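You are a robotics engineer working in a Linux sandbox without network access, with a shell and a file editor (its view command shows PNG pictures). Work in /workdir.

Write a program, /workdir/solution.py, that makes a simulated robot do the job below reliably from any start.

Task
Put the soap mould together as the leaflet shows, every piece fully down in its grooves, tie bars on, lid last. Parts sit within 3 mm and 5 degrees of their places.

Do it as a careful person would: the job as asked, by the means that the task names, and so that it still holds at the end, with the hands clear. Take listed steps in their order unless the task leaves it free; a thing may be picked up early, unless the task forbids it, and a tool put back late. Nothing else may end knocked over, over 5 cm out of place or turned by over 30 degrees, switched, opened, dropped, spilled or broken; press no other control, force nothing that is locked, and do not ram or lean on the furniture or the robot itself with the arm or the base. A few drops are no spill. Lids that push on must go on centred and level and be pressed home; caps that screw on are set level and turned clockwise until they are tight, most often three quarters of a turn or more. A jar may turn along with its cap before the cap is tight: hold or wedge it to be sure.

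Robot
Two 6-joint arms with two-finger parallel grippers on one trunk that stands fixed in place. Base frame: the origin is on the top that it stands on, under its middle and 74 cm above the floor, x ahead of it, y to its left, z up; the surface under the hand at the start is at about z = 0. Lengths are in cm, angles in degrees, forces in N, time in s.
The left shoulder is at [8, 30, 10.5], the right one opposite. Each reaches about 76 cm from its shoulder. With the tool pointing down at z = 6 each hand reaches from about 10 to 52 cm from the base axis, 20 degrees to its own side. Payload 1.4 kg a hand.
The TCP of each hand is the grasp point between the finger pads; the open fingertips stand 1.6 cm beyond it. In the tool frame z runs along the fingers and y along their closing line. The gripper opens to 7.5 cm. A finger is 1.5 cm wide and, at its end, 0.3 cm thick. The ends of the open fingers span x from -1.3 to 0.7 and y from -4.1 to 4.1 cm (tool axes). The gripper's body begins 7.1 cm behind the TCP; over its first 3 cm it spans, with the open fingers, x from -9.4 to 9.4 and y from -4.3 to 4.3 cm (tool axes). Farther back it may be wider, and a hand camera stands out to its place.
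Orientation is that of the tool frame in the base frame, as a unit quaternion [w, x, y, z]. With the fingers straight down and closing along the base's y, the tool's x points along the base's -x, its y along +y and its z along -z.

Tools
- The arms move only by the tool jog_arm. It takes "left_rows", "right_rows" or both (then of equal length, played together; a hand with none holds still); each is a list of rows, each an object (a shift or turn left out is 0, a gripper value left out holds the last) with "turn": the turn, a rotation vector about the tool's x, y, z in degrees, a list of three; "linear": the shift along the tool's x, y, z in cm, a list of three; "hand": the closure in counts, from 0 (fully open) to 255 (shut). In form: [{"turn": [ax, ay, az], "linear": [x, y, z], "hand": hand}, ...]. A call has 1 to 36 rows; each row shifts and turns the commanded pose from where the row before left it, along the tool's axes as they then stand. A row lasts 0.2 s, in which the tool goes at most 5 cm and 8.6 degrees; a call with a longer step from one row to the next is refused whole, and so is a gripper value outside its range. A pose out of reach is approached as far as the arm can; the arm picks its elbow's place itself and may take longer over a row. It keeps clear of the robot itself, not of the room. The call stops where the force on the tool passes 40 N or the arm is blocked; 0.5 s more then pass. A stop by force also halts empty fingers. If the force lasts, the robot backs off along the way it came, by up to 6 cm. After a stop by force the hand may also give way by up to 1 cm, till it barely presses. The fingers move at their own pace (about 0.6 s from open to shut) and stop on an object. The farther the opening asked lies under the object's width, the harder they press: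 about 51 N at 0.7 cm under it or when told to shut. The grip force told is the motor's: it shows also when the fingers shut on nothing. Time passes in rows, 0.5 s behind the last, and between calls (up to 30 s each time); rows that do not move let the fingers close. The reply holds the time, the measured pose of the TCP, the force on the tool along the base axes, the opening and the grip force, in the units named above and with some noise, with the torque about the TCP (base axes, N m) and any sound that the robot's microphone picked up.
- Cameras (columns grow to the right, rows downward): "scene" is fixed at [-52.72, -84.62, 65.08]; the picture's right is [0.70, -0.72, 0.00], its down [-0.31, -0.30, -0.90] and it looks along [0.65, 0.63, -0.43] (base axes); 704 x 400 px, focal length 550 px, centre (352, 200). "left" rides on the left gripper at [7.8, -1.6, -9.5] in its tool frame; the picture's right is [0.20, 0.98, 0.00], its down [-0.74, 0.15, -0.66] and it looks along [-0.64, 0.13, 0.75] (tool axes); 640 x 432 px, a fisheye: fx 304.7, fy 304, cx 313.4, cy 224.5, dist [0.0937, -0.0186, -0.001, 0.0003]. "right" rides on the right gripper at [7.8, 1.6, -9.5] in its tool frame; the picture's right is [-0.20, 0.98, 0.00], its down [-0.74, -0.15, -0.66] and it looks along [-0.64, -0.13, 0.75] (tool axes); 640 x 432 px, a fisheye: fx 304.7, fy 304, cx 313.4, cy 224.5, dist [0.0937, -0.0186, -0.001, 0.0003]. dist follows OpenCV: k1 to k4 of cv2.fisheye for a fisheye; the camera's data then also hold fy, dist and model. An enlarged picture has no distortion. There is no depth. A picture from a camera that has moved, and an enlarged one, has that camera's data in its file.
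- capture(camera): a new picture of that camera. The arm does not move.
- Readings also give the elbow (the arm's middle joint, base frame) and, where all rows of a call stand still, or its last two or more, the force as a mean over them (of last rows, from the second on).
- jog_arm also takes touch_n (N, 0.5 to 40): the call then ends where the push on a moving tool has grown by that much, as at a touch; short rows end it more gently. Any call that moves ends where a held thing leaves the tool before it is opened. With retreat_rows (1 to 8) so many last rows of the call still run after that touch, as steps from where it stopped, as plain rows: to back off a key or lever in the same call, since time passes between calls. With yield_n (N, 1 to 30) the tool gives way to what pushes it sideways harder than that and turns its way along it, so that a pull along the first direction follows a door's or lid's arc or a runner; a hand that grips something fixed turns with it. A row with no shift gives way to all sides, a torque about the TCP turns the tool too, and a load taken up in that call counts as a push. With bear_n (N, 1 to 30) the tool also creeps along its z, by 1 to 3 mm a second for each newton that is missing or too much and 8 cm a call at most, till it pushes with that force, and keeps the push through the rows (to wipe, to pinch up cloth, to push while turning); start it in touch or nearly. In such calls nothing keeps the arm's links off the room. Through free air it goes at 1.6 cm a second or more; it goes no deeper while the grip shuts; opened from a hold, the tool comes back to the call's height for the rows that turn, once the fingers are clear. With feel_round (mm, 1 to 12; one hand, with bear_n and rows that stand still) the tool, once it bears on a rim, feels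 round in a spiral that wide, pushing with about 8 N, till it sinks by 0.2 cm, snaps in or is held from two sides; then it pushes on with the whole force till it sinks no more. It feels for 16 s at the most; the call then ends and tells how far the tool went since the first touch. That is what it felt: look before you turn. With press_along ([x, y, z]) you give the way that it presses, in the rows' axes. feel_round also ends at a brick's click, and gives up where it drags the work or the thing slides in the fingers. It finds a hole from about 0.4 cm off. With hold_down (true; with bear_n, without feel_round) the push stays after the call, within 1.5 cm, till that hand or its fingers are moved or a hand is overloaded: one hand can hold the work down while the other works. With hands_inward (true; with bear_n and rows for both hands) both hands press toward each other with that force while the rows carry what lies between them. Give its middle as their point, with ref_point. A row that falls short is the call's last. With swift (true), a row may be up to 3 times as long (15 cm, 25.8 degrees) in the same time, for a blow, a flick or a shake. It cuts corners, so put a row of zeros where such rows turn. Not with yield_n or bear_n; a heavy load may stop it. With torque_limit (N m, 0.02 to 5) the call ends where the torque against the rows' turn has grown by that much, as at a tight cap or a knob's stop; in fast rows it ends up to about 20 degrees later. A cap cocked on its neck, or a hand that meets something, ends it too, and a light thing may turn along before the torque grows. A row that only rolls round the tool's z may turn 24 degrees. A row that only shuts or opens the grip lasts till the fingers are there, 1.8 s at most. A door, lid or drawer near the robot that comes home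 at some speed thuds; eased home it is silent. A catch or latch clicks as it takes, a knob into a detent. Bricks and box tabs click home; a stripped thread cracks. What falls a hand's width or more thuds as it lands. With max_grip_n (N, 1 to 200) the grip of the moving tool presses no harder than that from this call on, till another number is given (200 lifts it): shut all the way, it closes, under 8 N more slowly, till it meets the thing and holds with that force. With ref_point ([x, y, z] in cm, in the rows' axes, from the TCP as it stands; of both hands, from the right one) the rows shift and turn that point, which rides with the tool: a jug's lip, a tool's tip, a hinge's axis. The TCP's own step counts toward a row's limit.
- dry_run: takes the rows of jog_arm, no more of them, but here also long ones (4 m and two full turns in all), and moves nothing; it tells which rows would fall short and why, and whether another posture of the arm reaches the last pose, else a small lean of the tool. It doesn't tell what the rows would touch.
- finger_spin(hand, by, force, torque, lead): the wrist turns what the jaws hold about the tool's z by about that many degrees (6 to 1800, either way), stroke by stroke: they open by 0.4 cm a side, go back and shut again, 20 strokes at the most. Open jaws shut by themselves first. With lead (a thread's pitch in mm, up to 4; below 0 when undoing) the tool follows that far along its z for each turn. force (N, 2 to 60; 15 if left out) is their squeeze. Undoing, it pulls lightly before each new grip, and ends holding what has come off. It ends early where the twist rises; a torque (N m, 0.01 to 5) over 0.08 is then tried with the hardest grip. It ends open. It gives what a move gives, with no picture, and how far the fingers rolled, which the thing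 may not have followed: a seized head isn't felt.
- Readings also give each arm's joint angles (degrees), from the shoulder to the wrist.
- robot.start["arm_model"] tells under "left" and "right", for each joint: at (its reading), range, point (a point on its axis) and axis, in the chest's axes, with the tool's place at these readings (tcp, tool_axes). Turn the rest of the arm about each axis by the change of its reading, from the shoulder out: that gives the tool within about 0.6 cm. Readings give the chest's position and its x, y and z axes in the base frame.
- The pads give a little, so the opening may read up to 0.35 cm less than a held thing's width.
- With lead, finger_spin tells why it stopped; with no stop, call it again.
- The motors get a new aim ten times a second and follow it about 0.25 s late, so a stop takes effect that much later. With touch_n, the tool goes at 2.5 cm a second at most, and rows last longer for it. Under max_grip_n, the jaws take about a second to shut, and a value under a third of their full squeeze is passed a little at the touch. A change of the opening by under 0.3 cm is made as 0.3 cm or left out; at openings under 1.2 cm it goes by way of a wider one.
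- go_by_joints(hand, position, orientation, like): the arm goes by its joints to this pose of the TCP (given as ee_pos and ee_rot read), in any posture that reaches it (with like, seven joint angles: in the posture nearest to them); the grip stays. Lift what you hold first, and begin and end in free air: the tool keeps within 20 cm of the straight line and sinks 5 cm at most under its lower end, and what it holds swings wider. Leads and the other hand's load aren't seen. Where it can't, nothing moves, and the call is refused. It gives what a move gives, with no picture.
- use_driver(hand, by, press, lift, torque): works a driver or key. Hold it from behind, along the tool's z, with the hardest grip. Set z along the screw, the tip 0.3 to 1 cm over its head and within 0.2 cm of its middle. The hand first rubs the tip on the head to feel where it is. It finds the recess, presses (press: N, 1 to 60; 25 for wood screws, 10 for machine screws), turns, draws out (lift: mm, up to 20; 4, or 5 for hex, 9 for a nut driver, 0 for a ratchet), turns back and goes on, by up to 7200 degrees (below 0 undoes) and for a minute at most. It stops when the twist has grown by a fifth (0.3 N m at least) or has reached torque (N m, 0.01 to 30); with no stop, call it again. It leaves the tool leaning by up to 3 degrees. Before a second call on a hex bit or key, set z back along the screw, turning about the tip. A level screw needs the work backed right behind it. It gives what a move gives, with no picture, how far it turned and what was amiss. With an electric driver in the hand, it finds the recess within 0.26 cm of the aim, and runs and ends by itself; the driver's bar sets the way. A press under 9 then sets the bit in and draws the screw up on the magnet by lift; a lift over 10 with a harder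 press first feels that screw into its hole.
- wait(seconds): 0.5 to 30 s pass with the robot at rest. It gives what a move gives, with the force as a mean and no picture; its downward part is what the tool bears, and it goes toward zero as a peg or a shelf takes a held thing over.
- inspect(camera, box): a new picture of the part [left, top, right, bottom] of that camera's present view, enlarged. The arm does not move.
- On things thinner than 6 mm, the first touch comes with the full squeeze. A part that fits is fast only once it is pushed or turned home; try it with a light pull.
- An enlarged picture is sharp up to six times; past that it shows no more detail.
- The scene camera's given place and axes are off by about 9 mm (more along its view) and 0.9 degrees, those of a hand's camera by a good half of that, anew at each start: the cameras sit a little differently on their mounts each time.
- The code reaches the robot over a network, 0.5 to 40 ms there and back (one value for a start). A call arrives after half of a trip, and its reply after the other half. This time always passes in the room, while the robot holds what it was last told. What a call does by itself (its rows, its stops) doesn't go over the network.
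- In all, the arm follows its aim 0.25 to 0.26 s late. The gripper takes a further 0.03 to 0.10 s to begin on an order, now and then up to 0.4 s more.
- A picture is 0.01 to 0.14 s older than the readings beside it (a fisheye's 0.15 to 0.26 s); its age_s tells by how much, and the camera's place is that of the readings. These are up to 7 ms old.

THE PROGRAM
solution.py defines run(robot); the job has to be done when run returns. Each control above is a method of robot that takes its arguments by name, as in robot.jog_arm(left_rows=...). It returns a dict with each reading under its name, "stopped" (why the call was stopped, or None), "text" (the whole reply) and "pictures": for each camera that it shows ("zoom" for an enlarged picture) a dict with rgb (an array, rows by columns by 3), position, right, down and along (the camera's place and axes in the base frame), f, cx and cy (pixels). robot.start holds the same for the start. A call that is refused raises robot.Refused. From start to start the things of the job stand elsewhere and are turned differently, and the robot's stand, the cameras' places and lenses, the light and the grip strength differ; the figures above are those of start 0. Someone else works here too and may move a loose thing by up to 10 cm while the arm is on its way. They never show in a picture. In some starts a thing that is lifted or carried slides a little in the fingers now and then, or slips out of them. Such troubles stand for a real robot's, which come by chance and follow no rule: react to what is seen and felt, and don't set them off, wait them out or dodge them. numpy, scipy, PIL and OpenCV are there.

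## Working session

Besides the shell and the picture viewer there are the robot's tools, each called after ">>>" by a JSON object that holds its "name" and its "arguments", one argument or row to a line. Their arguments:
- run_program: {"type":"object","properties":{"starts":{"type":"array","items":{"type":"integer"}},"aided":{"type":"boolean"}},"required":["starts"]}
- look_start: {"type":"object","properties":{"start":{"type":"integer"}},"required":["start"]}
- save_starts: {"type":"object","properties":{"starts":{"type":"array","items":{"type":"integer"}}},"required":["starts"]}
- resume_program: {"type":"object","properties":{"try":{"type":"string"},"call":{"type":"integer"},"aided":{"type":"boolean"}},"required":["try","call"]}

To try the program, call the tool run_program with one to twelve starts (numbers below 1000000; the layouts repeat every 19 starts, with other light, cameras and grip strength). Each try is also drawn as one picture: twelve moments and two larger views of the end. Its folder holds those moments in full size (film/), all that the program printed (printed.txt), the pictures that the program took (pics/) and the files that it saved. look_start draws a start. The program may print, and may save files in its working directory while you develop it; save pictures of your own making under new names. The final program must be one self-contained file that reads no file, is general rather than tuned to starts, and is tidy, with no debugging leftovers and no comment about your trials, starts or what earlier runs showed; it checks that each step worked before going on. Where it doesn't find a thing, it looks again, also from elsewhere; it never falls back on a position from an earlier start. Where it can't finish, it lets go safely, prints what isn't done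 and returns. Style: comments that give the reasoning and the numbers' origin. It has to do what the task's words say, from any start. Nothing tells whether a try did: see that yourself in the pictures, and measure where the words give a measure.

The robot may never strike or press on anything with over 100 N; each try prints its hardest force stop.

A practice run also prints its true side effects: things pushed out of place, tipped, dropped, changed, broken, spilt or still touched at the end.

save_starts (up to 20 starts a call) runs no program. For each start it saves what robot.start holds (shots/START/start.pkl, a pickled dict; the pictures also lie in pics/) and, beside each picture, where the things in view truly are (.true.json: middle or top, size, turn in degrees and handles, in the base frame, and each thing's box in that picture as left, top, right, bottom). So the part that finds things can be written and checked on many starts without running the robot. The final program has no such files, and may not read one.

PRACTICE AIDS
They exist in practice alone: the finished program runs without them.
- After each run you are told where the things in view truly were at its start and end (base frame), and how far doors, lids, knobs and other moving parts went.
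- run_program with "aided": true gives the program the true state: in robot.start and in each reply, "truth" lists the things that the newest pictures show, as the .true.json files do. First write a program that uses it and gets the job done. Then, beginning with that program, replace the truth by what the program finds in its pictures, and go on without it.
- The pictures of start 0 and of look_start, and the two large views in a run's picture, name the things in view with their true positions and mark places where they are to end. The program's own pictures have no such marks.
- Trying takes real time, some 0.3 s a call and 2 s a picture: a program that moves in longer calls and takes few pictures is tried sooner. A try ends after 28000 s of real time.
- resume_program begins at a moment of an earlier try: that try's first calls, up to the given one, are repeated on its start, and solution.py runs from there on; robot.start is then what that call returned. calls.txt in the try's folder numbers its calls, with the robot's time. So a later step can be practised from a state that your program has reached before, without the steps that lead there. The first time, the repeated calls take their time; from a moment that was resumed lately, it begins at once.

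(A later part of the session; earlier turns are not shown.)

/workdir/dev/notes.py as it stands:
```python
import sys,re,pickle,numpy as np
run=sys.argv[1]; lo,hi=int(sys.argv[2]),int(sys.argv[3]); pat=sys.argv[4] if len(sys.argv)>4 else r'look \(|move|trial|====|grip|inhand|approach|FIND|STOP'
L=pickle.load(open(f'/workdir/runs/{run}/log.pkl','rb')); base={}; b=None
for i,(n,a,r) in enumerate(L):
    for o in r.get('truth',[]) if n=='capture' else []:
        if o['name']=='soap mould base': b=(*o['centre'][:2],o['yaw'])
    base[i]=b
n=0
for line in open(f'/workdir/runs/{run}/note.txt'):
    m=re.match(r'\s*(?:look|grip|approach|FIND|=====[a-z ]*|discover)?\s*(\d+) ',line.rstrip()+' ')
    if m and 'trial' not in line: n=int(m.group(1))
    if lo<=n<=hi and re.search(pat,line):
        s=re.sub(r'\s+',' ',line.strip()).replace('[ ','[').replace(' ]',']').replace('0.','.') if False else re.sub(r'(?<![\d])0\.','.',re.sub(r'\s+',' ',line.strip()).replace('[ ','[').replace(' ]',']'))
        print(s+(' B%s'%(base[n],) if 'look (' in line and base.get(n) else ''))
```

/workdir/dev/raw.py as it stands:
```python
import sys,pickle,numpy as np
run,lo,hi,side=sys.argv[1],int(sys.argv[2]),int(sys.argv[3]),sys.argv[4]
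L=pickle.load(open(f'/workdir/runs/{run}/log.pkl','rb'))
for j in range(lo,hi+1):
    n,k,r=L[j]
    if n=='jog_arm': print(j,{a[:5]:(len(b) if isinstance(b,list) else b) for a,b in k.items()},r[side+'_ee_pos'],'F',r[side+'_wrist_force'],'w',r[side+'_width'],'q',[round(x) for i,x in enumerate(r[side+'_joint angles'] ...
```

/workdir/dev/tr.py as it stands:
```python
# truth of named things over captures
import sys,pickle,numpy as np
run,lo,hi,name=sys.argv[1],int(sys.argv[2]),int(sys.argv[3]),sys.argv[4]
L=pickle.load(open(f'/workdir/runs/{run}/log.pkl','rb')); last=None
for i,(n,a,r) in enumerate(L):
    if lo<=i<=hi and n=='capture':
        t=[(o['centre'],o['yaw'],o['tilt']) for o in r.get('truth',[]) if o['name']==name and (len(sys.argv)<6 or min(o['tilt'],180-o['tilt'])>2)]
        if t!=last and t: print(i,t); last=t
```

```bash
cd /workdir && ls && wc -l src/*.py && python3 dev/notes.py 045_start119 0 50 | head -150
```

```text
__pycache__
dev
mont.py
old
pics
runs
shots
solution.py
src
start0
   118 src/a_geom.py
   183 src/b_shapes.py
   168 src/c_vision.py
   227 src/d_world.py
   339 src/e_hand.py
   152 src/f_find.py
   181 src/g_seat.py
   244 src/h_scene.py
   292 src/i_take.py
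   226 src/j_job.py
    17 src/z_run.py
  2147 total
===== side 0
FIND 0 side
FIND 6 hook
approach 13 side True [-.03 -.03 .1 -. .08 -.14] grasp [-.17 2.34 7.24] -16
grip 16 (0,) .0 41.8
grip 18 (1.5,) 1.5 .1
approach 30 side True [-.32 .71 .01 -1.44 -.41 1.05] grasp [. . 5.8] 180
grip 31 (0,) 1.35 56.6
inhand [.74 .14 -.1 .97 -7.59 -.31] w 1.35
FIND 38 base
```

```bash
cd /workdir && cat src/i_take.py
```

```text
# ---------------------------------------------------------------- taking and letting go

MEETING = np.array([33.0, 0.0, 25.0])  # 40 cm from both arms' feet, and half a gripper's width over the pins
TIP = 1.6  # from the tool's centre to the fingers' ends
SIDE_GRASP = shift(z=5.8) @ aimed(18)


def plate_grasp(plate):
    """Leaning well, so that the camera sees both lower corners and the wrist reaches over the mould."""
    return shift(z=plate.shape.size[2] - 1.6) @ aimed(33)


def over(thing, grasp, opening, height):
    """The tool's pose so high over a grasp. Open fingers come down along the faces that they are to pinch."""
    across = thing.pose[:3, np.abs(grasp[:3, 1]).argmax()] * (opening > 0)
    return pose(p=height * unit(UP - across[2] * across)) @ thing.pose @ grasp


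def top_face(part):
    """The middle of the face of a lying part that is uppermost, in the part's axes."""
    lie = max((turn(x=angle) for angle in (0, 90, 180, 270)), key=lambda lie: (part.pose @ lie)[2, 2])
    return shift(*part.shape.middle) @ lie @ shift(z=np.abs(lie[:3, 2]) @ part.shape.size / 2)


def lean_of(part):
    """How far a thin part has fallen over: 0 when it stands, 90 degrees either way when it lies."""
    return np.arcsin(np.clip(part.pose[2, 1], -1, 1)) / DEG


class Handling(Scene):
    """Gets parts into the fingers, however they lie. A grasp is the tool's pose in a part's axes."""

    def approach(self, hand, thing, grasp, opening, boards=()):
        """Brings the open fingers round a thing in stages. False if it is no longer where it was. As its
        long edges hardly show a move along them, that one of the boards which holds it has to agree too."""
        def errors(height, tool):
            return to_twist(inv(over(thing, grasp, opening, height)) @ tool) / spread(0.35, 0.15, 0.3, 1.2, 1.5, 1.2)
        self.fly(hand, self.raised(hand, over(thing, grasp, opening, 8)), opening)
        for height, pace in ((8, 2), (3.8, 2), (0, 1)):
            goal = over(thing, grasp, opening, height)
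            self.go(hand, goal, pace=pace)
            if hand.pose[2, 3] > goal[2, 3] + 2 or hand.force[2] > FRICTION:  # far out, friction explains 1.5 cm
                return False
            hand.trim()
            if thing.parent is None:
                thing.loosen(spread(0.15, 0.15, 0.03, 0.3, 0.3, 0.7))
            fit = hand.look()
            if thing not in fit.traced or height and not fit.confirms(thing):
                return False
            if height == 8 and thing.parent in boards and thing.parent not in fit.traced:
                return False
            # The fingers have to be in line before they pass the thing's top.
            if height < 8 and not hand.steer(lambda tool: errors(height, tool) / (2 if height else 1), 3):
                return False
        return hand.pose[2, 3] < goal[2, 3] + 1

    def width(self, part, grasp):
        return KNOB_WIDTH if part is self.lid else part.shape.size[np.abs(grasp[:3, 1]).argmax()]

    def close(self, hand, width, force=200):
        """Shuts the fingers, and tells whether they hold something this wide; the pads give by 1 mm."""
        hand.grip(0, max_grip_n=force)
        return abs(hand.opening - width + 0.1) < min(0.3, width / 2)

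    def withdraw(self, hand, spare, away=6 * UP):
        """Opens the fingers by so much, and draws them away."""
        hand.held = None
        hand.relax()
        hand.grip(min(hand.opening + spare, FULL_OPENING))
        self.go(hand, pose(p=away) @ hand.pose)

    def pinch(self, hand, part, grasp, spare, boards):
        """Tries to close the fingers on a part. By its edges, their ends go down on what it lies on."""
        width, edges = self.width(part, grasp), part in self.thin and abs(grasp[2, 1]) > 0.7
        way = [grasp] if edges else []
        if width + 0.5 > FULL_OPENING:
            # They span a side with 2 mm to spare: one draws up to its edge, and the other swings down about that one.
            rolled = grasp @ shift(0, width / 2, TIP) @ turn(x=13) @ shift(0, -width / 2, -TIP)
            grasp, way = rolled @ shift(y=0.8), [rolled @ shift(y=-0.8), grasp @ shift(y=-1.1)]
        if not self.approach(hand, part, grasp, min(width + spare, FULL_OPENING), boards):
            return False
        if way:
            self.go(hand, *[part.pose @ tool for tool in way], shift(z=-0.9) @ part.pose @ way[-1], pace=0.3)
        return self.close(hand, width, 15 if edges and part in self.dividers else 200)  # a divider is not to buckle

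    def hold(self, hand, part):
        """Takes note that the fingers have a part. The pads square it up; along them it stays where it was."""
        local = inv(hand.pose) @ part.pose
        if part is not self.lid:
            across = max([*local[:3, :3].T, *-local[:3, :3].T], key=lambda axis: axis[1])
            local = pose(rot(np.cross(across, (0, 1, 0)))) @ local
        local[1, 3] -= apply(local, part.shape.middle)[1]
        if part in self.dividers + self.ends and local[2, 2] > 0:  # a plate has no top or bottom
            local = local @ shift(z=part.shape.size[2]) @ turn(x=180)
        sure = part.parent in (self.stand, self.rack, self.base) or part in self.ties
        part.put(hand, local, np.zeros(6))
        part.loosen(spread(0.15, 0.08, 0.15, 0.7, 1.0, 0.7) if sure else self.play_in_hand(part) / 2)
        hand.held, hand.width, hand.gripped = part, hand.opening, local
        self.handled.add(part)

    def take(self, hand, parts, choose, spare):
        """Lifts one of some alike parts, with the grasp that choose(part) finds. One that has fallen waits
        for those that stand, as that makes room round it. If none can be gripped, a loose one is moved."""
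        for attempt in range(10):
            parts = sorted(parts, key=lambda part: part.parent is None)
            part = next((part for part in parts if part.known and choose(part) is not None), parts[-1])
            if part.parent is None:
                self.find_again(hand, part)
            grasp = choose(part)
            if grasp is not None:
                if self.pinch(hand, part, grasp, spare, () if attempt else (self.stand, self.rack)):
                    break
            elif part.parent is None:
                if part not in self.thin or not 12 < abs(lean_of(part)) < 58:
                    self.nudge(hand, part)
                elif self.hook(hand, part):
                    break
            if hand.squeeze > 5:
                self.withdraw(hand, 1.5)
            if part.parent is not None:
                self.find_again(hand, part if attempt or part.parent is self.base else part.parent)
        else:
            raise Trouble(f'the {part.name} could not be gripped')
        # What stands in a slot is drawn straight out of it.
        stood, holder = part.pose, part.parent
        self.hold(hand, part)
        self.go(hand, shift(z=6.5 if holder is self.base else 2.5) @ (stood @ inv(part.local) if holder else hand.pose), pace=0.8)
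        self.rise(hand, inward=3 * (holder is self.rack))
        self.inspect(hand)

    def inspect(self, hand):
        picture = hand.capture()
        self.look_in_hand(hand, hand, picture)
        hand.look(picture=picture)

    def release(self, hand, spare, away=6 * UP):
        """Lets go of the held part where it is."""
        hand.held.put(None, hand.held.pose, spread(0.3, 0.3, 0.3, 2, 2, 2))
        self.withdraw(hand, spare, away)

    def put_back(self, hand, roll):
        """Sets the held part down at its home the way up that it is, but rolled by so much to either side."""
        part = hand.held
        board, home = self.homes[part]
        way_up = pose(nearest_rotation(np.rint(inv(upright(part.pose)) @ part.pose)[:3, :3]))
        lies = [flip @ turn(x=sign * roll) @ way_up for sign in (-1, 1) for flip in (STILL, HALF_TURN)]
        places = [board.pose @ home @ shift(*-apply(lie, part.shape.middle)[:2], -apply(lie, part.shape.corners)[:, 2].min()) @ lie
                  for lie in lies]
        place = min(places, key=lambda place: hand.solve(place @ inv(part.local), margin=5)[1])
        self.fly(hand, shift(z=3) @ place @ inv(part.local))
        self.inspect(hand)
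        self.go(hand, *[shift(z=z) @ place @ inv(part.local) for z in (2.5, -0.3)], pace=0.5)
        self.release(hand, 1.2, -6 * hand.pose[:3, 2])

    def delivers(self, hand, grasp, places, margin=2.0):
        """Whether the hand can lower a part that it holds so into one of these places."""
        return any(hand.reaches(place @ grasp, shift(z=4) @ place @ grasp, margin=margin) for place in places)

    def best_grasp(self, hand, part, grasps, spare, places=(), pinches=True):
        """The first of these grasps with room for the hand to come down and to shut, that reaches the part
        and one of its places, or None."""
        def fits(grasp, room):
            width = pinches * self.width(part, grasp)
            opening = min(width + spare, FULL_OPENING)
            heights = 0, 2, 8, SKY + 2 - (part.pose @ grasp)[2, 3]
            tools = [over(part, grasp, opening, height) for height in heights]
            stages = [(tool, opening) for tool in tools[:3]] + [(tools[0], width), (tools[0], (width + opening) / 2)]
            # Over the rack's far end the wrist is at its limit: it leans by a degree more for each cm of height.
            slacks = 0.05 + np.add(heights, 2) / 3 * (part in self.thin)
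            return (all(hand.room(*stage, [part]) > room for stage in stages)
                    and all(hand.solve(tool, margin=3)[1] < slack for tool, slack in zip(tools, slacks))
                    and (not places or self.delivers(hand, grasp, places, 5.0))
                    and (part.parent is not None or self.off_wall(hand, tools[0]))
                    and hand.clear(tools[0]))
        return next((grasp for room in (0.25, 0.05) for grasp in grasps if fits(grasp, room)), None)

    # ---- parts that lie where the fingers have no room

    def touch(self, hand, part, touches, opening):
        """Comes to the first of these poses on a part that has room, and returns it; None if the part has moved."""
        touch = self.best_grasp(hand, part, touches, opening, pinches=False)
        if touch is None:
            raise Trouble(f'the {part.name} lies where the hand cannot take it')
        return touch if self.approach(hand, part, touch, opening) else None

    def nudge(self, hand, part):
        """Draws a lying part 3 cm with the lowest corner of the shut fingers: away from what is in the way, and to easier reach."""
        top = part.pose @ top_face(part)
        outline = apply(part.pose, part.shape.points[::10]) + 0.3 * UP
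        ways = np.array([turn(z=heading(top) + angle)[:3, 0] for angle in range(0, 360, 30)])
        runs = np.cumprod([[self.world.room(outline + length * way, [part]) > -0.2 for length in np.arange(0.5, 5.1, 0.5)]
                           for way in ways], axis=1).sum(1) / 2
        out = (top[:3, 3] - hand.points[0]) * (1, 1, 0)
        wish = runs @ ways / len(ways) + (32 * unit(out) - out) / 15
        runs[top[1, 3] + 4.5 * ways[:, 1] > self.wall - 10] = 0
        way = ways[np.argmax(ways @ wish + runs)]
        # The fingers come down behind the middle, so that it doesn't tip, or ahead of the lid's knob.
        start = inv(part.pose) @ pose(p=top[:3, 3] + (4.2 if part is self.lid else -0.4) * way + 0.6 * UP)
        touch = self.touch(hand, part, [start @ turn(z=np.arctan2(out[1], out[0]) / DEG + aside) @ aimed(lean) @ shift(-0.7, 0, -TIP)
                                        for lean in (20, 5, 35) for aside in (0, 45, -45, 90, -90)], 0)
        if touch is not None:
            # They are led 9 mm under its top, which the soft arm turns into about 3 N. It lags by a third of the way.
            self.go(hand, *[pose(p=length * way - 1.5 * UP) @ part.pose @ touch for length in (0, 4.5)], pace=0.3)
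            self.withdraw(hand, 0)
            part.put(None, pose(p=2.5 * way) @ part.pose, np.zeros(6))

    def hook(self, hand, part):
        """Tries to grip a leaning part that leaves no room for a finger under it. One pad presses on
        its top, led 2 cm too far, and draws it up till that finger drops behind it."""
        lean, (_, thick, height) = lean_of(part), part.shape.size
        # The hand begins rolled the other way by half of the lean, and so ends about as upright as the part.
        start = shift(z=height + 0.6) @ turn(x=-1.5 * lean) @ shift(y=np.sign(lean) * (thick / 2 + 1))
        touch = self.touch(hand, part, [start @ shift(z=z) @ pose(grasp[:3, :3]) @ shift(-0.7, 0, -TIP)
                                        for z in (0, 0.3) for grasp in self.usual_grasps(hand, part)], thick + 2)
        if touch is None:
            return False
        self.go(hand, *[part.pose @ turn(x=-share * lean) @ shift(z=-2.6) @ touch for share in np.linspace(0, 0.65, 5)], pace=0.3)
        part.put(None, part.pose @ turn(x=-0.8 * lean), np.zeros(6))
        return self.close(hand, thick)

    # ---- sides and plates

    def usual_grasps(self, hand, part):
        """A plate is taken from whichever end is easier. A side has to keep the way that it faced in the stand."""
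        if part in self.sides:
            board, home = self.homes[part]
            return [turn(z=180 * ((board.pose @ home)[0, 0] < 0)) @ SIDE_GRASP]
        return sorted((flip @ plate_grasp(part) for flip in (STILL, HALF_TURN)),
                      key=lambda grasp: hand.strain(upright(part.pose) @ grasp))

    def take_thin(self, hand, parts, spare):
        """Gets a side or a plate into its usual grasp; a shallower one has to do where something is in the
        way. A part that lies is taken by its long edges first."""
        def choose(part):
            grasps = [shift(z=z) @ grasp for z in (0, 0.7, 1.4, 2) for grasp in self.usual_grasps(hand, part)]
            if abs(lean_of(part)) > 58:
                grasps = [top_face(part) @ flip @ shift(along, 0, 0.4 - part.shape.size[1]) @ aimed(lean) @ shift(z=-TIP)
                          for lean in (0, 10, -10, 20, -20, 35, -35) for along in (-2.5, -3.9, 0, 2.5, 3.9) for flip in (STILL, HALF_TURN)]
            return self.best_grasp(hand, part, grasps, spare)
        self.take(hand, parts, choose, spare)
        if by_edges(hand.held):
            self.turn_in_hand(hand, hand.held)

    def turn_in_hand(self, hand, part):
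        """The other hand holds a part by one end, while this one changes from its edges to its faces."""
        helper = self.other(hand)
        # A plate is so short that it has to be the end away from this hand's camera.
        ends = sorted((STILL, HALF_TURN), key=lambda end: (inv(part.local @ end) @ shift(z=-9))[0, 3])[:1 + (part in self.sides)]
        borrowed = [end @ shift(*part.shape.middle) @ shift(0.417 * part.shape.size[0]) @ HALF_TURN @ aimed(90) @ flip
                    for end in ends for flip in (STILL, HALF_TURN)]
        # A plate may be taken either way up; the fingers keep 15 mm from the helper's.
        plates = [way @ flip @ shift(-0.7) @ plate_grasp(part) for flip in (STILL, HALF_TURN)
                  for way in (STILL, shift(z=part.shape.size[2]) @ turn(x=180))]
        self.pass_over(hand, helper, borrowed)
        self.pass_over(helper, hand, self.usual_grasps(hand, part) if part in self.sides else
                       [grasp for grasp in plates if grasp[0, 3] * inv(part.local)[0, 3] < 0])

    def pass_over(self, giver, taker, grasps):
        """Passes the held part to the other hand, in the turn and with the grasp that strain both arms least."""
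        part, given = giver.held, inv(giver.held.local)
        options = []
        for grasp, yaw, roll, pitch in product(grasps, range(0, 360, 15), range(0, 360, 30), (-25, 0, 25)):
            turned = turn(z=yaw) @ turn(y=pitch) @ turn(x=roll)
            place = pose(p=MEETING - apply(turned, (given + grasp)[:3, 3] / 2)) @ turned
            corners, tools = apply(place, part.shape.corners), [(giver, place @ given), (taker, place @ grasp)]
            if (corners[:, 0].max() < LEAFLET_X and corners[:, 2].min() > SKY + 2
                    and all(tool[:3, 2] @ unit(MEETING - hand.points[0] - 30 * UP) > 0.3 for hand, tool in tools)):
                tools.append((taker, place @ grasp @ shift(z=-9)))
                options.append((sum(hand.strain(tool) for hand, tool in tools), place, grasp))
        for strain, place, grasp in sorted(options, key=lambda option: option[0]):
            swing = np.linspace(taker.joints, taker.solve(place @ grasp @ shift(z=-9))[0], 15)
            swept = np.vstack([apply(inv(place) @ taker.chain(joints)[0], [*BODY, TIP * UP]) for joints in swing])
            if strain < 50 and part.shape.distance(swept).min() > 3:
                break
        else:
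            raise Trouble(f'the hands cannot meet at the {part.name}')
        self.fly(giver, place @ given)
        self.inspect(giver)
        self.fly(taker, part.pose @ grasp @ shift(z=-9), 4.5)
        for back in (4, 0):
            taker.trim()
            taker.look()
            self.go(taker, part.pose @ grasp @ shift(z=-back), pace=1)
        if not self.close(taker, part.shape.size[1]):
            self.withdraw(taker, 3, -9 * taker.pose[:3, 2])
            raise Trouble(f'the {part.name} could not be passed from hand to hand')
        self.hold(taker, part)
        self.withdraw(giver, 3, -8 * giver.pose[:3, 2])
        self.park(giver)
        self.inspect(taker)
```

```bash
cd /workdir && ls runs/045_start119 runs/045_start119/film; cat runs/045_start119/calls.txt | sed -n 75,125p; python3 dev/tr.py 045_start119 6 46 'soap mould sides board'; python3 dev/raw.py 045_start119 6 40 left
```

```text
runs/045_start119:
calls.txt
film
film.png
log.pkl
note.txt
o002.jpg
o004.jpg
o006.jpg
o009.jpg
o011.jpg
o013.jpg
o022.jpg
o024.jpg
o027.jpg
o034.jpg
o038.jpg
o041.jpg
o043.jpg
o046.jpg
o049.jpg
o051.jpg
o053.jpg
o056.jpg
o059.jpg
o061.jpg
o064.jpg
o068.jpg
o070.jpg
o072.jpg
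o077.jpg
o079.jpg
o081.jpg
o083.jpg
o085.jpg
o087.jpg
o089.jpg
o091.jpg
o093.jpg
o095.jpg
o097.jpg
o099.jpg
o101.jpg
o103.jpg
o105.jpg
o107.jpg
o109.jpg
o111.jpg
o113.jpg
o115.jpg
o117.jpg
o119.jpg
o121.jpg
o123.jpg
o125.jpg
pics
printed.txt
snaps.pkl
solution.py

runs/045_start119/film:
00_153s.png
01_189s.png
02_224s.png
03_250s.png
04_280s.png
05_314s.png
06_335s.png
07_411s.png
08_475s.png
09_538s.png
10_567s.png
11_599s.png
75 179.2 s jog_arm
76 180.1 s jog_arm
77 180.2 s capture
78 183.5 s jog_arm
79 183.6 s capture
80 189.2 s jog_arm
81 189.3 s capture
82 193.3 s jog_arm
83 193.3 s capture
84 223.7 s jog_arm
85 224.7 s jog_arm
86 224.7 s capture
87 226.3 s jog_arm
88 226.3 s capture
89 228.3 s jog_arm
90 228.3 s capture
91 236.4 s jog_arm
92 241.4 s jog_arm
93 243.3 s jog_arm
94 244.2 s jog_arm
95 246.2 s jog_arm
96 247.6 s jog_arm
97 250.2 s jog_arm
98 251.1 s jog_arm
99 251.2 s capture
100 253.0 s jog_arm
101 253.0 s capture
102 254.4 s jog_arm
103 255.9 s jog_arm
104 256.0 s capture
105 258.2 s jog_arm
106 259.8 s jog_arm
107 261.4 s jog_arm
108 263.3 s jog_arm
109 264.9 s jog_arm
110 266.6 s jog_arm
111 266.6 s capture
112 269.6 s jog_arm
113 272.5 s jog_arm
114 273.7 s jog_arm
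115 273.7 s capture
116 278.1 s jog_arm
117 279.6 s jog_arm
118 279.6 s capture
119 284.1 s jog_arm
120 284.2 s capture
121 285.8 s jog_arm
122 290.6 s jog_arm
123 290.6 s capture
124 296.6 s jog_arm
125 297.9 s jog_arm
6 [([34.9, 34.1, 1.5], -98.0, 0)]
34 [([34.9, 34.0, 1.5], -98.0, 0)]
38 [([33.0, 16.8, 1.5], -121.0, 0)]
7 {'left_': 4} [34.57, 35.26, 14.38] F [-1.4, 0.5, -0.8] w 3.38 q [1, -5, 107, 58, 107, -13] 
8 {'left_': 2} [34.88, 35.13, 14.6] F [-0.7, 0.5, -0.8] w 3.38 q [2, -5, 107, 58, 108, -12] 
10 {'left_': 4} [35.31, 38.37, 12.42] F [0.7, -1.7, 0.3] w 3.38 q [-5, -4, 111, 52, 107, -17] 
12 {'left_': 6} [35.56, 41.25, 9.22] F [-0.9, -0.6, 1.0] w 3.38 q [-11, -1, 116, 44, 103, -23] 
14 {'left_': 36} [35.85, 39.71, 8.81] F [0.6, 3.1, 3.7] w 3.4 q [2, -3, 125, 33, 125, -19] 
15 {'left_': 22} [35.68, 38.4, 9.21] F [0.8, 1.7, 3.9] w 3.42 q [10, -2, 129, 28, 139, -16] 
16 {'left_': 6, 'max_g': 200} [35.31, 37.83, 8.02] F [-0.6, 1.3, 1.3] w 0.0 q [10, -1, 130, 29, 136, -16] 
17 {'left_': 2} [35.34, 38.0, 8.01] F [1.1, -1.5, 0.2] w 0.0 q [10, -1, 130, 28, 136, -16] 
18 {'left_': 6} [35.33, 38.02, 8.0] F [-0.1, -0.5, 0.7] w 1.5 q [10, -1, 130, 28, 136, -16] 
19 {'left_': 4} [35.32, 38.46, 13.5] F [0.2, 0.7, -1.0] w 1.5 q [9, -5, 120, 42, 135, -18] 
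20 {'left_': 10} [36.49, 44.83, 14.9] F [-2.6, -1.9, -1.2] w 3.6 q [-29, 15, 81, 75, 76, -33] 
21 {'left_': 2} [36.59, 44.89, 14.99] F [-2.2, -2.2, -1.3] w 3.6 q [-29, 15, 81, 75, 76, -33] 
23 {'left_': 4} [36.72, 44.76, 10.86] F [1.0, 1.7, 0.3] w 3.6 q [-29, 15, 90, 66, 76, -33] 
25 {'left_': 2} [36.87, 44.39, 10.72] F [0.4, 1.3, 1.2] w 3.6 q [-28, 15, 91, 66, 76, -33] 
26 {'left_': 5} [37.52, 44.98, 8.33] F [-0.4, 2.0, 2.8] w 3.6 q [-28, 13, 99, 55, 76, -32] 
28 {'left_': 5} [37.12, 44.8, 7.17] F [0.6, 2.9, 3.8] w 3.58 q [-28, 15, 99, 55, 77, -32] 
29 {'left_': 5} [36.98, 44.73, 7.06] F [1.0, 7.8, 8.0] w 3.55 q [-27, 15, 99, 56, 78, -33] 
30 {'left_': 5} [36.97, 44.71, 6.94] F [2.6, 7.3, 8.6] w 3.55 q [-28, 15, 99, 56, 76, -33] 
31 {'left_': 6, 'max_g': 200} [36.67, 43.75, 6.87] F [2.8, 5.4, 8.4] w 1.35 q [-28, 15, 100, 57, 75, -32] 
32 {'left_': 5} [36.39, 43.69, 7.72] F [0.1, 4.2, -3.5] w 1.35 q [-28, 15, 97, 60, 76, -32] 
33 {'left_': 7} [34.67, 41.16, 15.8] F [-3.3, -1.4, -2.4] w 1.38 q [-26, 18, 76, 87, 73, -31] 
35 {'left_': 4} [34.38, 40.48, 15.31] F [-0.1, 1.1, -0.2] w 1.38 q [-26, 18, 78, 87, 72, -30] 
36 {'left_': 12} [28.14, 10.75, 16.49] F [0.4, -1.2, -0.7] w 1.35 q [37, 7, 88, 77, 86, 13] 
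37 {'left_': 3} [27.61, 10.2, 10.74] F [3.1, -1.3, -1.0] w 1.35 q [38, 6, 102, 64, 84, 12] 
39 {'left_': 5} [27.58, 10.49, 18.81] F [0.0, 0.1, -1.3] w 1.35 q [37, 7, 83, 82, 84, 12] 
40 {'left_': 5} [25.74, 8.25, 19.37] F [-0.8, 1.8, -3.8] w 1.35 q [48, 11, 76, 87, 90, 1] 
```

```bash
cd /workdir && cat dev/tr.py dev/raw.py dev/notes.py dev/rs.py dev/harness.py dev/mm.py
```

```text
# truth of named things over captures
import sys,pickle,numpy as np
run,lo,hi,name=sys.argv[1],int(sys.argv[2]),int(sys.argv[3]),sys.argv[4]
L=pickle.load(open(f'/workdir/runs/{run}/log.pkl','rb')); last=None
for i,(n,a,r) in enumerate(L):
    if lo<=i<=hi and n=='capture':
        t=[(o['centre'],o['yaw'],o['tilt']) for o in r.get('truth',[]) if o['name']==name and (len(sys.argv)<6 or min(o['tilt'],180-o['tilt'])>2)]
        if t!=last and t: print(i,t); last=t
import sys,pickle,numpy as np
run,lo,hi,side=sys.argv[1],int(sys.argv[2]),int(sys.argv[3]),sys.argv[4]
L=pickle.load(open(f'/workdir/runs/{run}/log.pkl','rb'))
for j in range(lo,hi+1):
    n,k,r=L[j]
    if n=='jog_arm': print(j,{a[:5]:(len(b) if isinstance(b,list) else b) for a,b in k.items()},r[side+'_ee_pos'],'F',r[side+'_wrist_force'],'w',r[side+'_width'],'q',[round(x) for i,x in enumerate(r[side+'_joint angles']) if i!=2],(r['stopped'] or '')[:50])
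import sys,re,pickle,numpy as np
run=sys.argv[1]; lo,hi=int(sys.argv[2]),int(sys.argv[3]); pat=sys.argv[4] if len(sys.argv)>4 else r'look \(|move|trial|====|grip|inhand|approach|FIND|STOP'
L=pickle.load(open(f'/workdir/runs/{run}/log.pkl','rb')); base={}; b=None
for i,(n,a,r) in enumerate(L):
    for o in r.get('truth',[]) if n=='capture' else []:
        if o['name']=='soap mould base': b=(*o['centre'][:2],o['yaw'])
    base[i]=b
n=0
for line in open(f'/workdir/runs/{run}/note.txt'):
    m=re.match(r'\s*(?:look|grip|approach|FIND|=====[a-z ]*|discover)?\s*(\d+) ',line.rstrip()+' ')
    if m and 'trial' not in line: n=int(m.group(1))
    if lo<=n<=hi and re.search(pat,line):
        s=re.sub(r'\s+',' ',line.strip()).replace('[ ','[').replace(' ]',']').replace('0.','.') if False else re.sub(r'(?<![\d])0\.','.',re.sub(r'\s+',' ',line.strip()).replace('[ ','[').replace(' ]',']'))
        print(s+(' B%s'%(base[n],) if 'look (' in line and base.get(n) else ''))
# rs.py run call extra.py : builds a solution that resumes with the state of that capture; extra.py defines todo(job)
import sys,pickle,zlib,base64,numpy as np,os
run,n=sys.argv[1],int(sys.argv[2]); d=f'/workdir/runs/{run}/'
st=dict(pickle.load(open(d+'log.pkl','rb'))[0][2]); st['pictures']={c:dict(p,rgb=np.zeros_like(p['rgb'])) for c,p in st['pictures'].items()}
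blob=base64.b64encode(zlib.compress(pickle.dumps((st,pickle.load(open(d+'snaps.pkl','rb'))[n]))))
open('/tmp/xr.py','w').write(f'''
import zlib,base64
ST,SN=pickle.loads(zlib.decompress(base64.b64decode({blob!r})))
_ri=Rec.__init__
def _rinit(s,robot): _ri(s,robot); s.start=ST; LOG[0]=('start',{{}},ST)
Rec.__init__=_rinit
@wrapm(Job,'__init__')
def _(old,s,*a,**k):
    old(s,*a,**k); restore(s,SN); s.wall=s.stand.pose[1,3]+WALL_Y
    s.done={{t for t in s.world.things if t.parent is s.base}}; s.handled={{t for t in s.thin if t.parent is None}}|s.done
_s2=Job.steps
Job.steps=lambda job: todo(job,_s2(job))
'''+open(sys.argv[3]).read())
os.system('bash /workdir/dev/mk.sh /tmp/xr.py')

# ======== dev harness
import pickle,time,traceback
LOG=[]; SAVE=[True]; NOTE=[]; ROB=[None]
def note(*a): NOTE.append(' '.join(str(x) for x in a))
class Rec:
    def __init__(s,robot): s.r=robot; s.start=robot.start; s.Refused=robot.Refused; LOG.append(('start',{},robot.start)); s.truth=robot.start.get('truth'); s.n=0
    def __getattr__(s,n):
        def f(**k):
            if s.n>=CAP[0]: raise Cap()
            r=getattr(s.r,n)(**k); s.n+=1
            if 'truth' in r and n=='capture': s.truth=r['truth']
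            if r.get('stopped'): print('STOPPED',s.n,r['stopped']); note('STOPPED',s.n,r['text'])
            LOG.append((n,k,{a:b for a,b in r.items() if a!='pictures'}|({'pictures':{c:{a:b for a,b in p.items() if a!='rgb'} for c,p in r['pictures'].items()}} if 'pictures' in r else {}))); return r
        return f
def wrapm(cls,name):
    def d(g):
        old=getattr(cls,name); setattr(cls,name,lambda self,*a,**k: g(old,self,*a,**k))
    return d
@wrapm(Hand,'look')
def _(old,self,*a,**k):
    before=self.camera.pose; fit=old(self,*a,**k); n=self.robot.n
    drop=[t.name for t in self.world.known() if t not in fit.traced and t.paint!='grip']
    note('     look',n,self.side,'%.2f %d'%fit.support(),'inn',tw(inv(before)@self.camera.pose),'chi %.1f'%np.linalg.norm(fit.step),drop or '')
    if SAVE[0]:
        ims=[overlay(fit,0,1.48)[:639]]+[cv2.resize(overlay(fit,i,1),(639,639)) for i in range(1,len(fit.edges))]
        cv2.imwrite('o%03d.jpg'%n,np.hstack(ims),[1,80])
    return fit
def show(s,tag):
    T=s.now(); h=s.hand
    note(' ',h.robot.n,tag,'far',s.at(s.far)-s.far,'near',s.at(s.near)-s.near,'roll %.1f'%np.degrees(T[2,1]),'F',h.force,'tilt',np.array([np.degrees(t.local[2,1]) for t in s.job.sides]).round(1))
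@wrapm(Seating,'look')
def _(old,s,*a,**k):
    if s.seen is s.hand.command: return
    p=s.at(s.far)[1],s.at(s.near)[1]; old(s,*a,**k); show(s,'look (%.2f %.2f)'%p); NOTE[-1]+=' '+truth_note(s.job,s.part)
@wrapm(Seating,'move')
def _(old,s,*a,**k): old(s,*a,**k); show(s,'move')
PECK=[]
@wrapm(Seating,'sinks')
def _(old,s,*a,**k):
    b=s.now(); r=old(s,*a,**k); PECK.append('+' if r else '-'); note('  trial',r,'depth %.2f'%(a[1]-s.at(a[0])[2])); return r
@wrapm(Hand,'hop')
def _(old,h,j,moved=JOINT_SETS[-1]):
    b=h.joints.copy(); r=old(h,j,moved); note('       hop',h.robot.n,moved,((j-b)/DEG).round(2),'miss',((h.joints-j)/DEG).round(2)); return r
@wrapm(Job,'look_in_hand')
def _(old,s,hand,*a,**k):
    b=hand.held.local; r=old(s,hand,*a,**k); d=tw(inv(b)@hand.held.local).round(3)
    if np.abs(d).max()>0: note('     inhand',d,'w',hand.opening)
    if np.abs(d[:3]).max()>.35 or np.abs(d[3:]).max()>3: print('SLID',hand.robot.n,hand.held.name,d)
    return r
SNAP={}; JOB=[None]
@wrapm(Job,'__init__')
def _(old,s,*a,**k): old(s,*a,**k); JOB[0]=s
@wrapm(Hand,'capture')
def _(old,h,*a,**k):
    p=old(h,*a,**k); SNAP[h.robot.n]=snapshot(JOB[0]); return p
def truth_note(job,part):
    tr=ROB[0].truth
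    if not tr: return ''
    for o in tr:
        if o['name']=='soap mould base': TB[0]=o
    nm={'side':'grooved side','lid':'mould lid'}.get(part.name,part.name); c=apply(part.pose,(part.shape.bounds[0]+part.shape.bounds[1])/2)
    os_=[o for o in tr if o['name']==nm]
    if not os_ or not TB[0]: return ''
    o=min(os_,key=lambda o:np.linalg.norm(o['centre']-c)); B=truth_pose(TB[0])
    if abs(wrap(heading(B)-heading(job.base.pose)))>90: B=B@turn(z=180)
    return 'ERR %s tilt %s/%.0f'%(apply(inv(job.base.pose),c)-apply(inv(B),o['centre']),o['tilt'],np.degrees(np.arccos(min(1,part.pose[2,2]))))
TB=[None]
@wrapm(Hand,'grip')
def _(old,h,*a,**k): old(h,*a,**k); note('  grip',h.robot.n,a,h.opening,h.squeeze)
@wrapm(Job,'approach')
def _(old,s,hand,thing,grasp,*a,**k):
    r=old(s,hand,thing,grasp,*a,**k); note('  approach',hand.robot.n,thing.name,r,tw(inv(thing.pose@grasp)@hand.pose),'grasp',grasp[:3,3],round(heading(grasp))); return r
@wrapm(Job,'find_again')
def _(old,s,hand,thing,*a,**k):
    n=hand.robot.n; t=time.process_time(); note('FIND',n,thing.name); b=thing.pose if thing.known else np.eye(4); r=old(s,hand,thing,*a,**k)
    note('  found',tw(inv(b)@thing.pose),'cpu %.0f'%(time.process_time()-t),truth_err(s,hand,thing,n))
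    if thing in s.thin+[s.base,s.rack,s.stand] or hand.robot.n-n>13 or gap(b,thing.pose)[0]>1.5: print('FIND',n,hand.robot.n,thing.name,thing.parent is not None,'lean %.0f'%lean_of(thing),truth_err(s,hand,thing,n))
    return r
def truth_err(job,hand,part,n):
    nm={'side':'grooved side','lid':'mould lid'}.get(part.name,part.name); tr=[o for _,_,r in LOG[n:] for o in r.get('truth',[]) if o['name']==nm]
    anchor=job.rack if hand is job.right else job.stand
    A=[o for o in ROB[0].start.get('truth',[]) if ('dividers b' if anchor is job.rack else 'sides b') in o['name']]
    if not tr or not A or not anchor.known: return ''
    A=truth_pose(dict(A[0],name='x')); A=min((A@turn(z=a) for a in (0,90,180,270)),key=lambda A:gap(A,anchor.pose)[1])
    c=apply(A@inv(anchor.pose)@part.pose,part.shape.bounds.mean(0)); o=min(tr,key=lambda o:np.linalg.norm(o['centre']-c))
    return 'err %s tilt %.0f/%d'%(c-o['centre'],np.degrees(np.arccos(min(1,part.pose[2,2]))),o['tilt'])
for _n in('nudge','put_back','hook','pass_over'):
    def _w(old,s,hand,*a,_n=_n,**k): print(_n.upper(),hand.robot.n); note('FIND',hand.robot.n,_n); return old(s,hand,*a,**k)
    wrapm(Job,_n)(_w)
@wrapm(Job,'best_grasp')
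def _(old,s,hand,part,grasps,*a,**k):
    r=old(s,hand,part,grasps,*a,**k); i=[j for j,g in enumerate(grasps) if g is r]; note('  best',hand.robot.n,part.name,i,'of',len(grasps),'lean %.0f'%lean_of(part))
    return r
@wrapm(Job,'sits')
def _(old,s,hand,part,place):
    r=old(s,hand,part,place); note('  sits',hand.robot.n,r,tw(inv(place)@part.local),truth_note(s,part)); return r
_disc=discover
def discover(hand,picture,thing,*a,**k):
    r=_disc(hand,picture,thing,*a,**k); note('  discover',hand.robot.n,thing.name,r,*((thing.pose[:3,3],round(heading(thing.pose)),thing.pose[2,:3]) if r else ())); return r
_steps=Job.steps; SUM=[]
def steps(job): return list(steps2(job))
def steps2(job):
    for name,step in _steps(job):
        def f(name=name,step=step):
            note('=====',name,ROB[0].n); PECK.clear(); n=ROB[0].n
            try: return step()
            except Exception: note(traceback.format_exc()); raise
            finally:
                if PECK: SUM.append('%s%s'%(name[0],''.join(PECK)+str(ROB[0].n-n)))
                if name=='placing the base': SUM.append('B(%.0f,%.0f,%.0f)'%(*job.base.pose[:2,3],heading(job.base.pose)))
                note('  placed',[(t.name[0],*tw(inv(t.rest)@t.local).round(2).tolist()) for t in job.base.family()[1:]][-1:])
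        yield name,f
Job.steps=steps
_run=run
CAP=[1500]
class Cap(BaseException): pass
def run(robot):
    ROB[0]=Rec(robot)
    try: _run(ROB[0])
    except (Exception,Cap): print(ROB[0].n,''.join(traceback.format_exc().splitlines(True)[-4:])); note(traceback.format_exc())
    finally: print(' '.join(SUM)); pickle.dump(LOG,open('log.pkl','wb')); pickle.dump(SNAP,open('snaps.pkl','wb')); open('note.txt','w').write('\n'.join(NOTE))
import sys,cv2,numpy as np,glob
cols=int(sys.argv[1]); sc=float(sys.argv[2]); ims=[]
for a in sys.argv[3:]:
    run,n=a.split(':'); raw=n.endswith('r'); n=int(n.rstrip('r'))
    if raw:
        sys.path.insert(0,'/workdir/dev'); from replay import Replay
        R=Replay(run); im=list(R.reply(n)['pictures'].values())[0]['rgb'][...,::-1]; im=cv2.resize(np.ascontiguousarray(im),None,fx=1.48,fy=1.48)
    else: im=cv2.imread(f'/workdir/runs/{run}/o{n:03d}.jpg')
    im=cv2.resize(im,None,fx=sc,fy=sc,interpolation=cv2.INTER_AREA); cv2.putText(im,a,(5,20),0,.6,(255,255,0),2); ims.append(im)
h=max(i.shape[0] for i in ims); w=max(i.shape[1] for i in ims); L=[]
for i in ims:
    c=np.zeros((h,w,3),np.uint8); c[:i.shape[0],:i.shape[1]]=i; L.append(c)
while len(L)%cols: L.append(np.zeros((h,w,3),np.uint8))
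cv2.imwrite('/workdir/pics/m.png',np.vstack([np.hstack(L[r:r+cols]) for r in range(0,len(L),cols)]))
```

```bash
cd /workdir && rm -f pics/m.png && python3 dev/mm.py 2 0.55 045_start119:13r 045_start119:27r 045_start119:34r 045_start119:38r && python3 dev/tr.py 045_start119 0 46 'grooved side'; python3 dev/tr.py 045_start119 0 46 'mould lid'; python3 dev/notes.py 045_start119 6 46 .
```

```text
2 [([36.4, 44.4, 6.0], -8.0, 7), ([35.3, 41.2, 6.1], 172.0, 41)]
27 [([36.4, 44.4, 6.0], -8.0, 7), ([35.3, 41.2, 6.2], 172.0, 41)]
34 [([34.2, 41.6, 14.8], -9.0, 17), ([34.9, 38.6, 6.0], 172.0, 0)]
38 [([27.1, 9.8, 9.6], -29.0, 8), ([34.8, 21.0, 6.0], 149.0, 0)]
41 [([25.1, 7.8, 18.2], -48.0, 2), ([34.8, 21.0, 6.0], 149.0, 0)]
43 [([27.9, 4.6, 19.2], 39.0, 14), ([34.8, 21.0, 6.0], 149.0, 0)]
46 [([33.3, 11.9, 18.6], -77.0, 7), ([34.8, 21.0, 6.0], 149.0, 0)]
2 [([34.1, 28.3, 3.4], -8.0, 0)]
38 [([29.8, 11.3, 3.4], -31.0, 0)]
look 6 left .77 591 inn [-.08 -.04 -.03 -.07 .03 .09] chi 2.8
discover 6 side True [35.23 37.96 2.71] 171 [-. .66 .76]
found [-.08 -.03 .03 . -.01 -.01] cpu 30 err [-.11 .07 .12] tilt 41/41
best 6 side [] of 4 lean 41
FIND 6 hook
best 6 side [0] of 2 lean 41
look 9 left 1.00 330 inn [-.07 -.02 .06 -.16 .01 -.12] chi 2.0
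look 11 left .99 387 inn [-.09 .03 -.01 .02 .09 -.08] chi 2.4
look 13 left .98 390 inn [.01 . .06 .01 -.1 -.01] chi 1.8
approach 13 side True [-.03 -.03 .1 -. .08 -.14] grasp [-.17 2.34 7.24] -16
grip 16 (0,) .0 41.8
grip 18 (1.5,) 1.5 .1
best 19 side [0] of 4 lean -6
best 19 side [0] of 4 lean -6
look 22 left .85 362 inn [.02 .06 -.02 .14 .03 .03] chi 3.4 ['side']
look 24 left .86 373 inn [. .04 -.03 .01 .12 -.1] chi 3.1 ['side']
hop 25 [1 0 0 0 0 0] [.58 . . . . .] miss [-.05 -.09 .45 -.49 -.17 .49]
look 27 left .83 269 inn [.08 .08 -.09 -.19 .19 .24] chi 4.7 ['side']
hop 28 [1 1 1 1 0 0] [.67 1.84 .72 2.12 . .] miss [-.56 -.3 -.12 -1.99 .51 .]
hop 29 [1 1 1 1 0 0] [.77 .47 -.05 2.1 . .] miss [-.12 .26 -.71 -.9 1.25 -.34]
hop 30 [1 1 1 1 1 1] [-.38 -.29 .8 .62 -2.4 .85] miss [-.2 .2 -.24 -1.18 .78 -.91]
approach 30 side True [-.32 .71 .01 -1.44 -.41 1.05] grasp [. . 5.8] 180
grip 31 (0,) 1.35 56.6
look 34 left .82 469 inn [.06 .05 .02 -.15 -.07 .17] chi 3.2 ['side']
inhand [.74 .14 -.1 .97 -7.59 -.31] w 1.35
look 38 left .93 291 inn [-.06 .07 .01 -.07 .17 -.18] chi 2.5 ['base', 'stand', 'lid', 'side']
FIND 38 base
look 41 left .84 308 inn [-.05 -.02 .02 .14 -.04 .07] chi 1.8 ['stand', 'lid', 'side']
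look 43 left .73 160 inn [-.04 .05 -.02 .12 .07 -.02] chi 1.6 ['stand', 'lid', 'side']
look 46 left .74 188 inn [.02 .02 -.01 .21 -.01 .09] chi 1.5 ['stand', 'lid']
discover 46 base True [23.93 -1.49 -.02] -32 [. -. 1.]
found [.33 -7.69 . -.34 .01 -3.59] cpu 5
```

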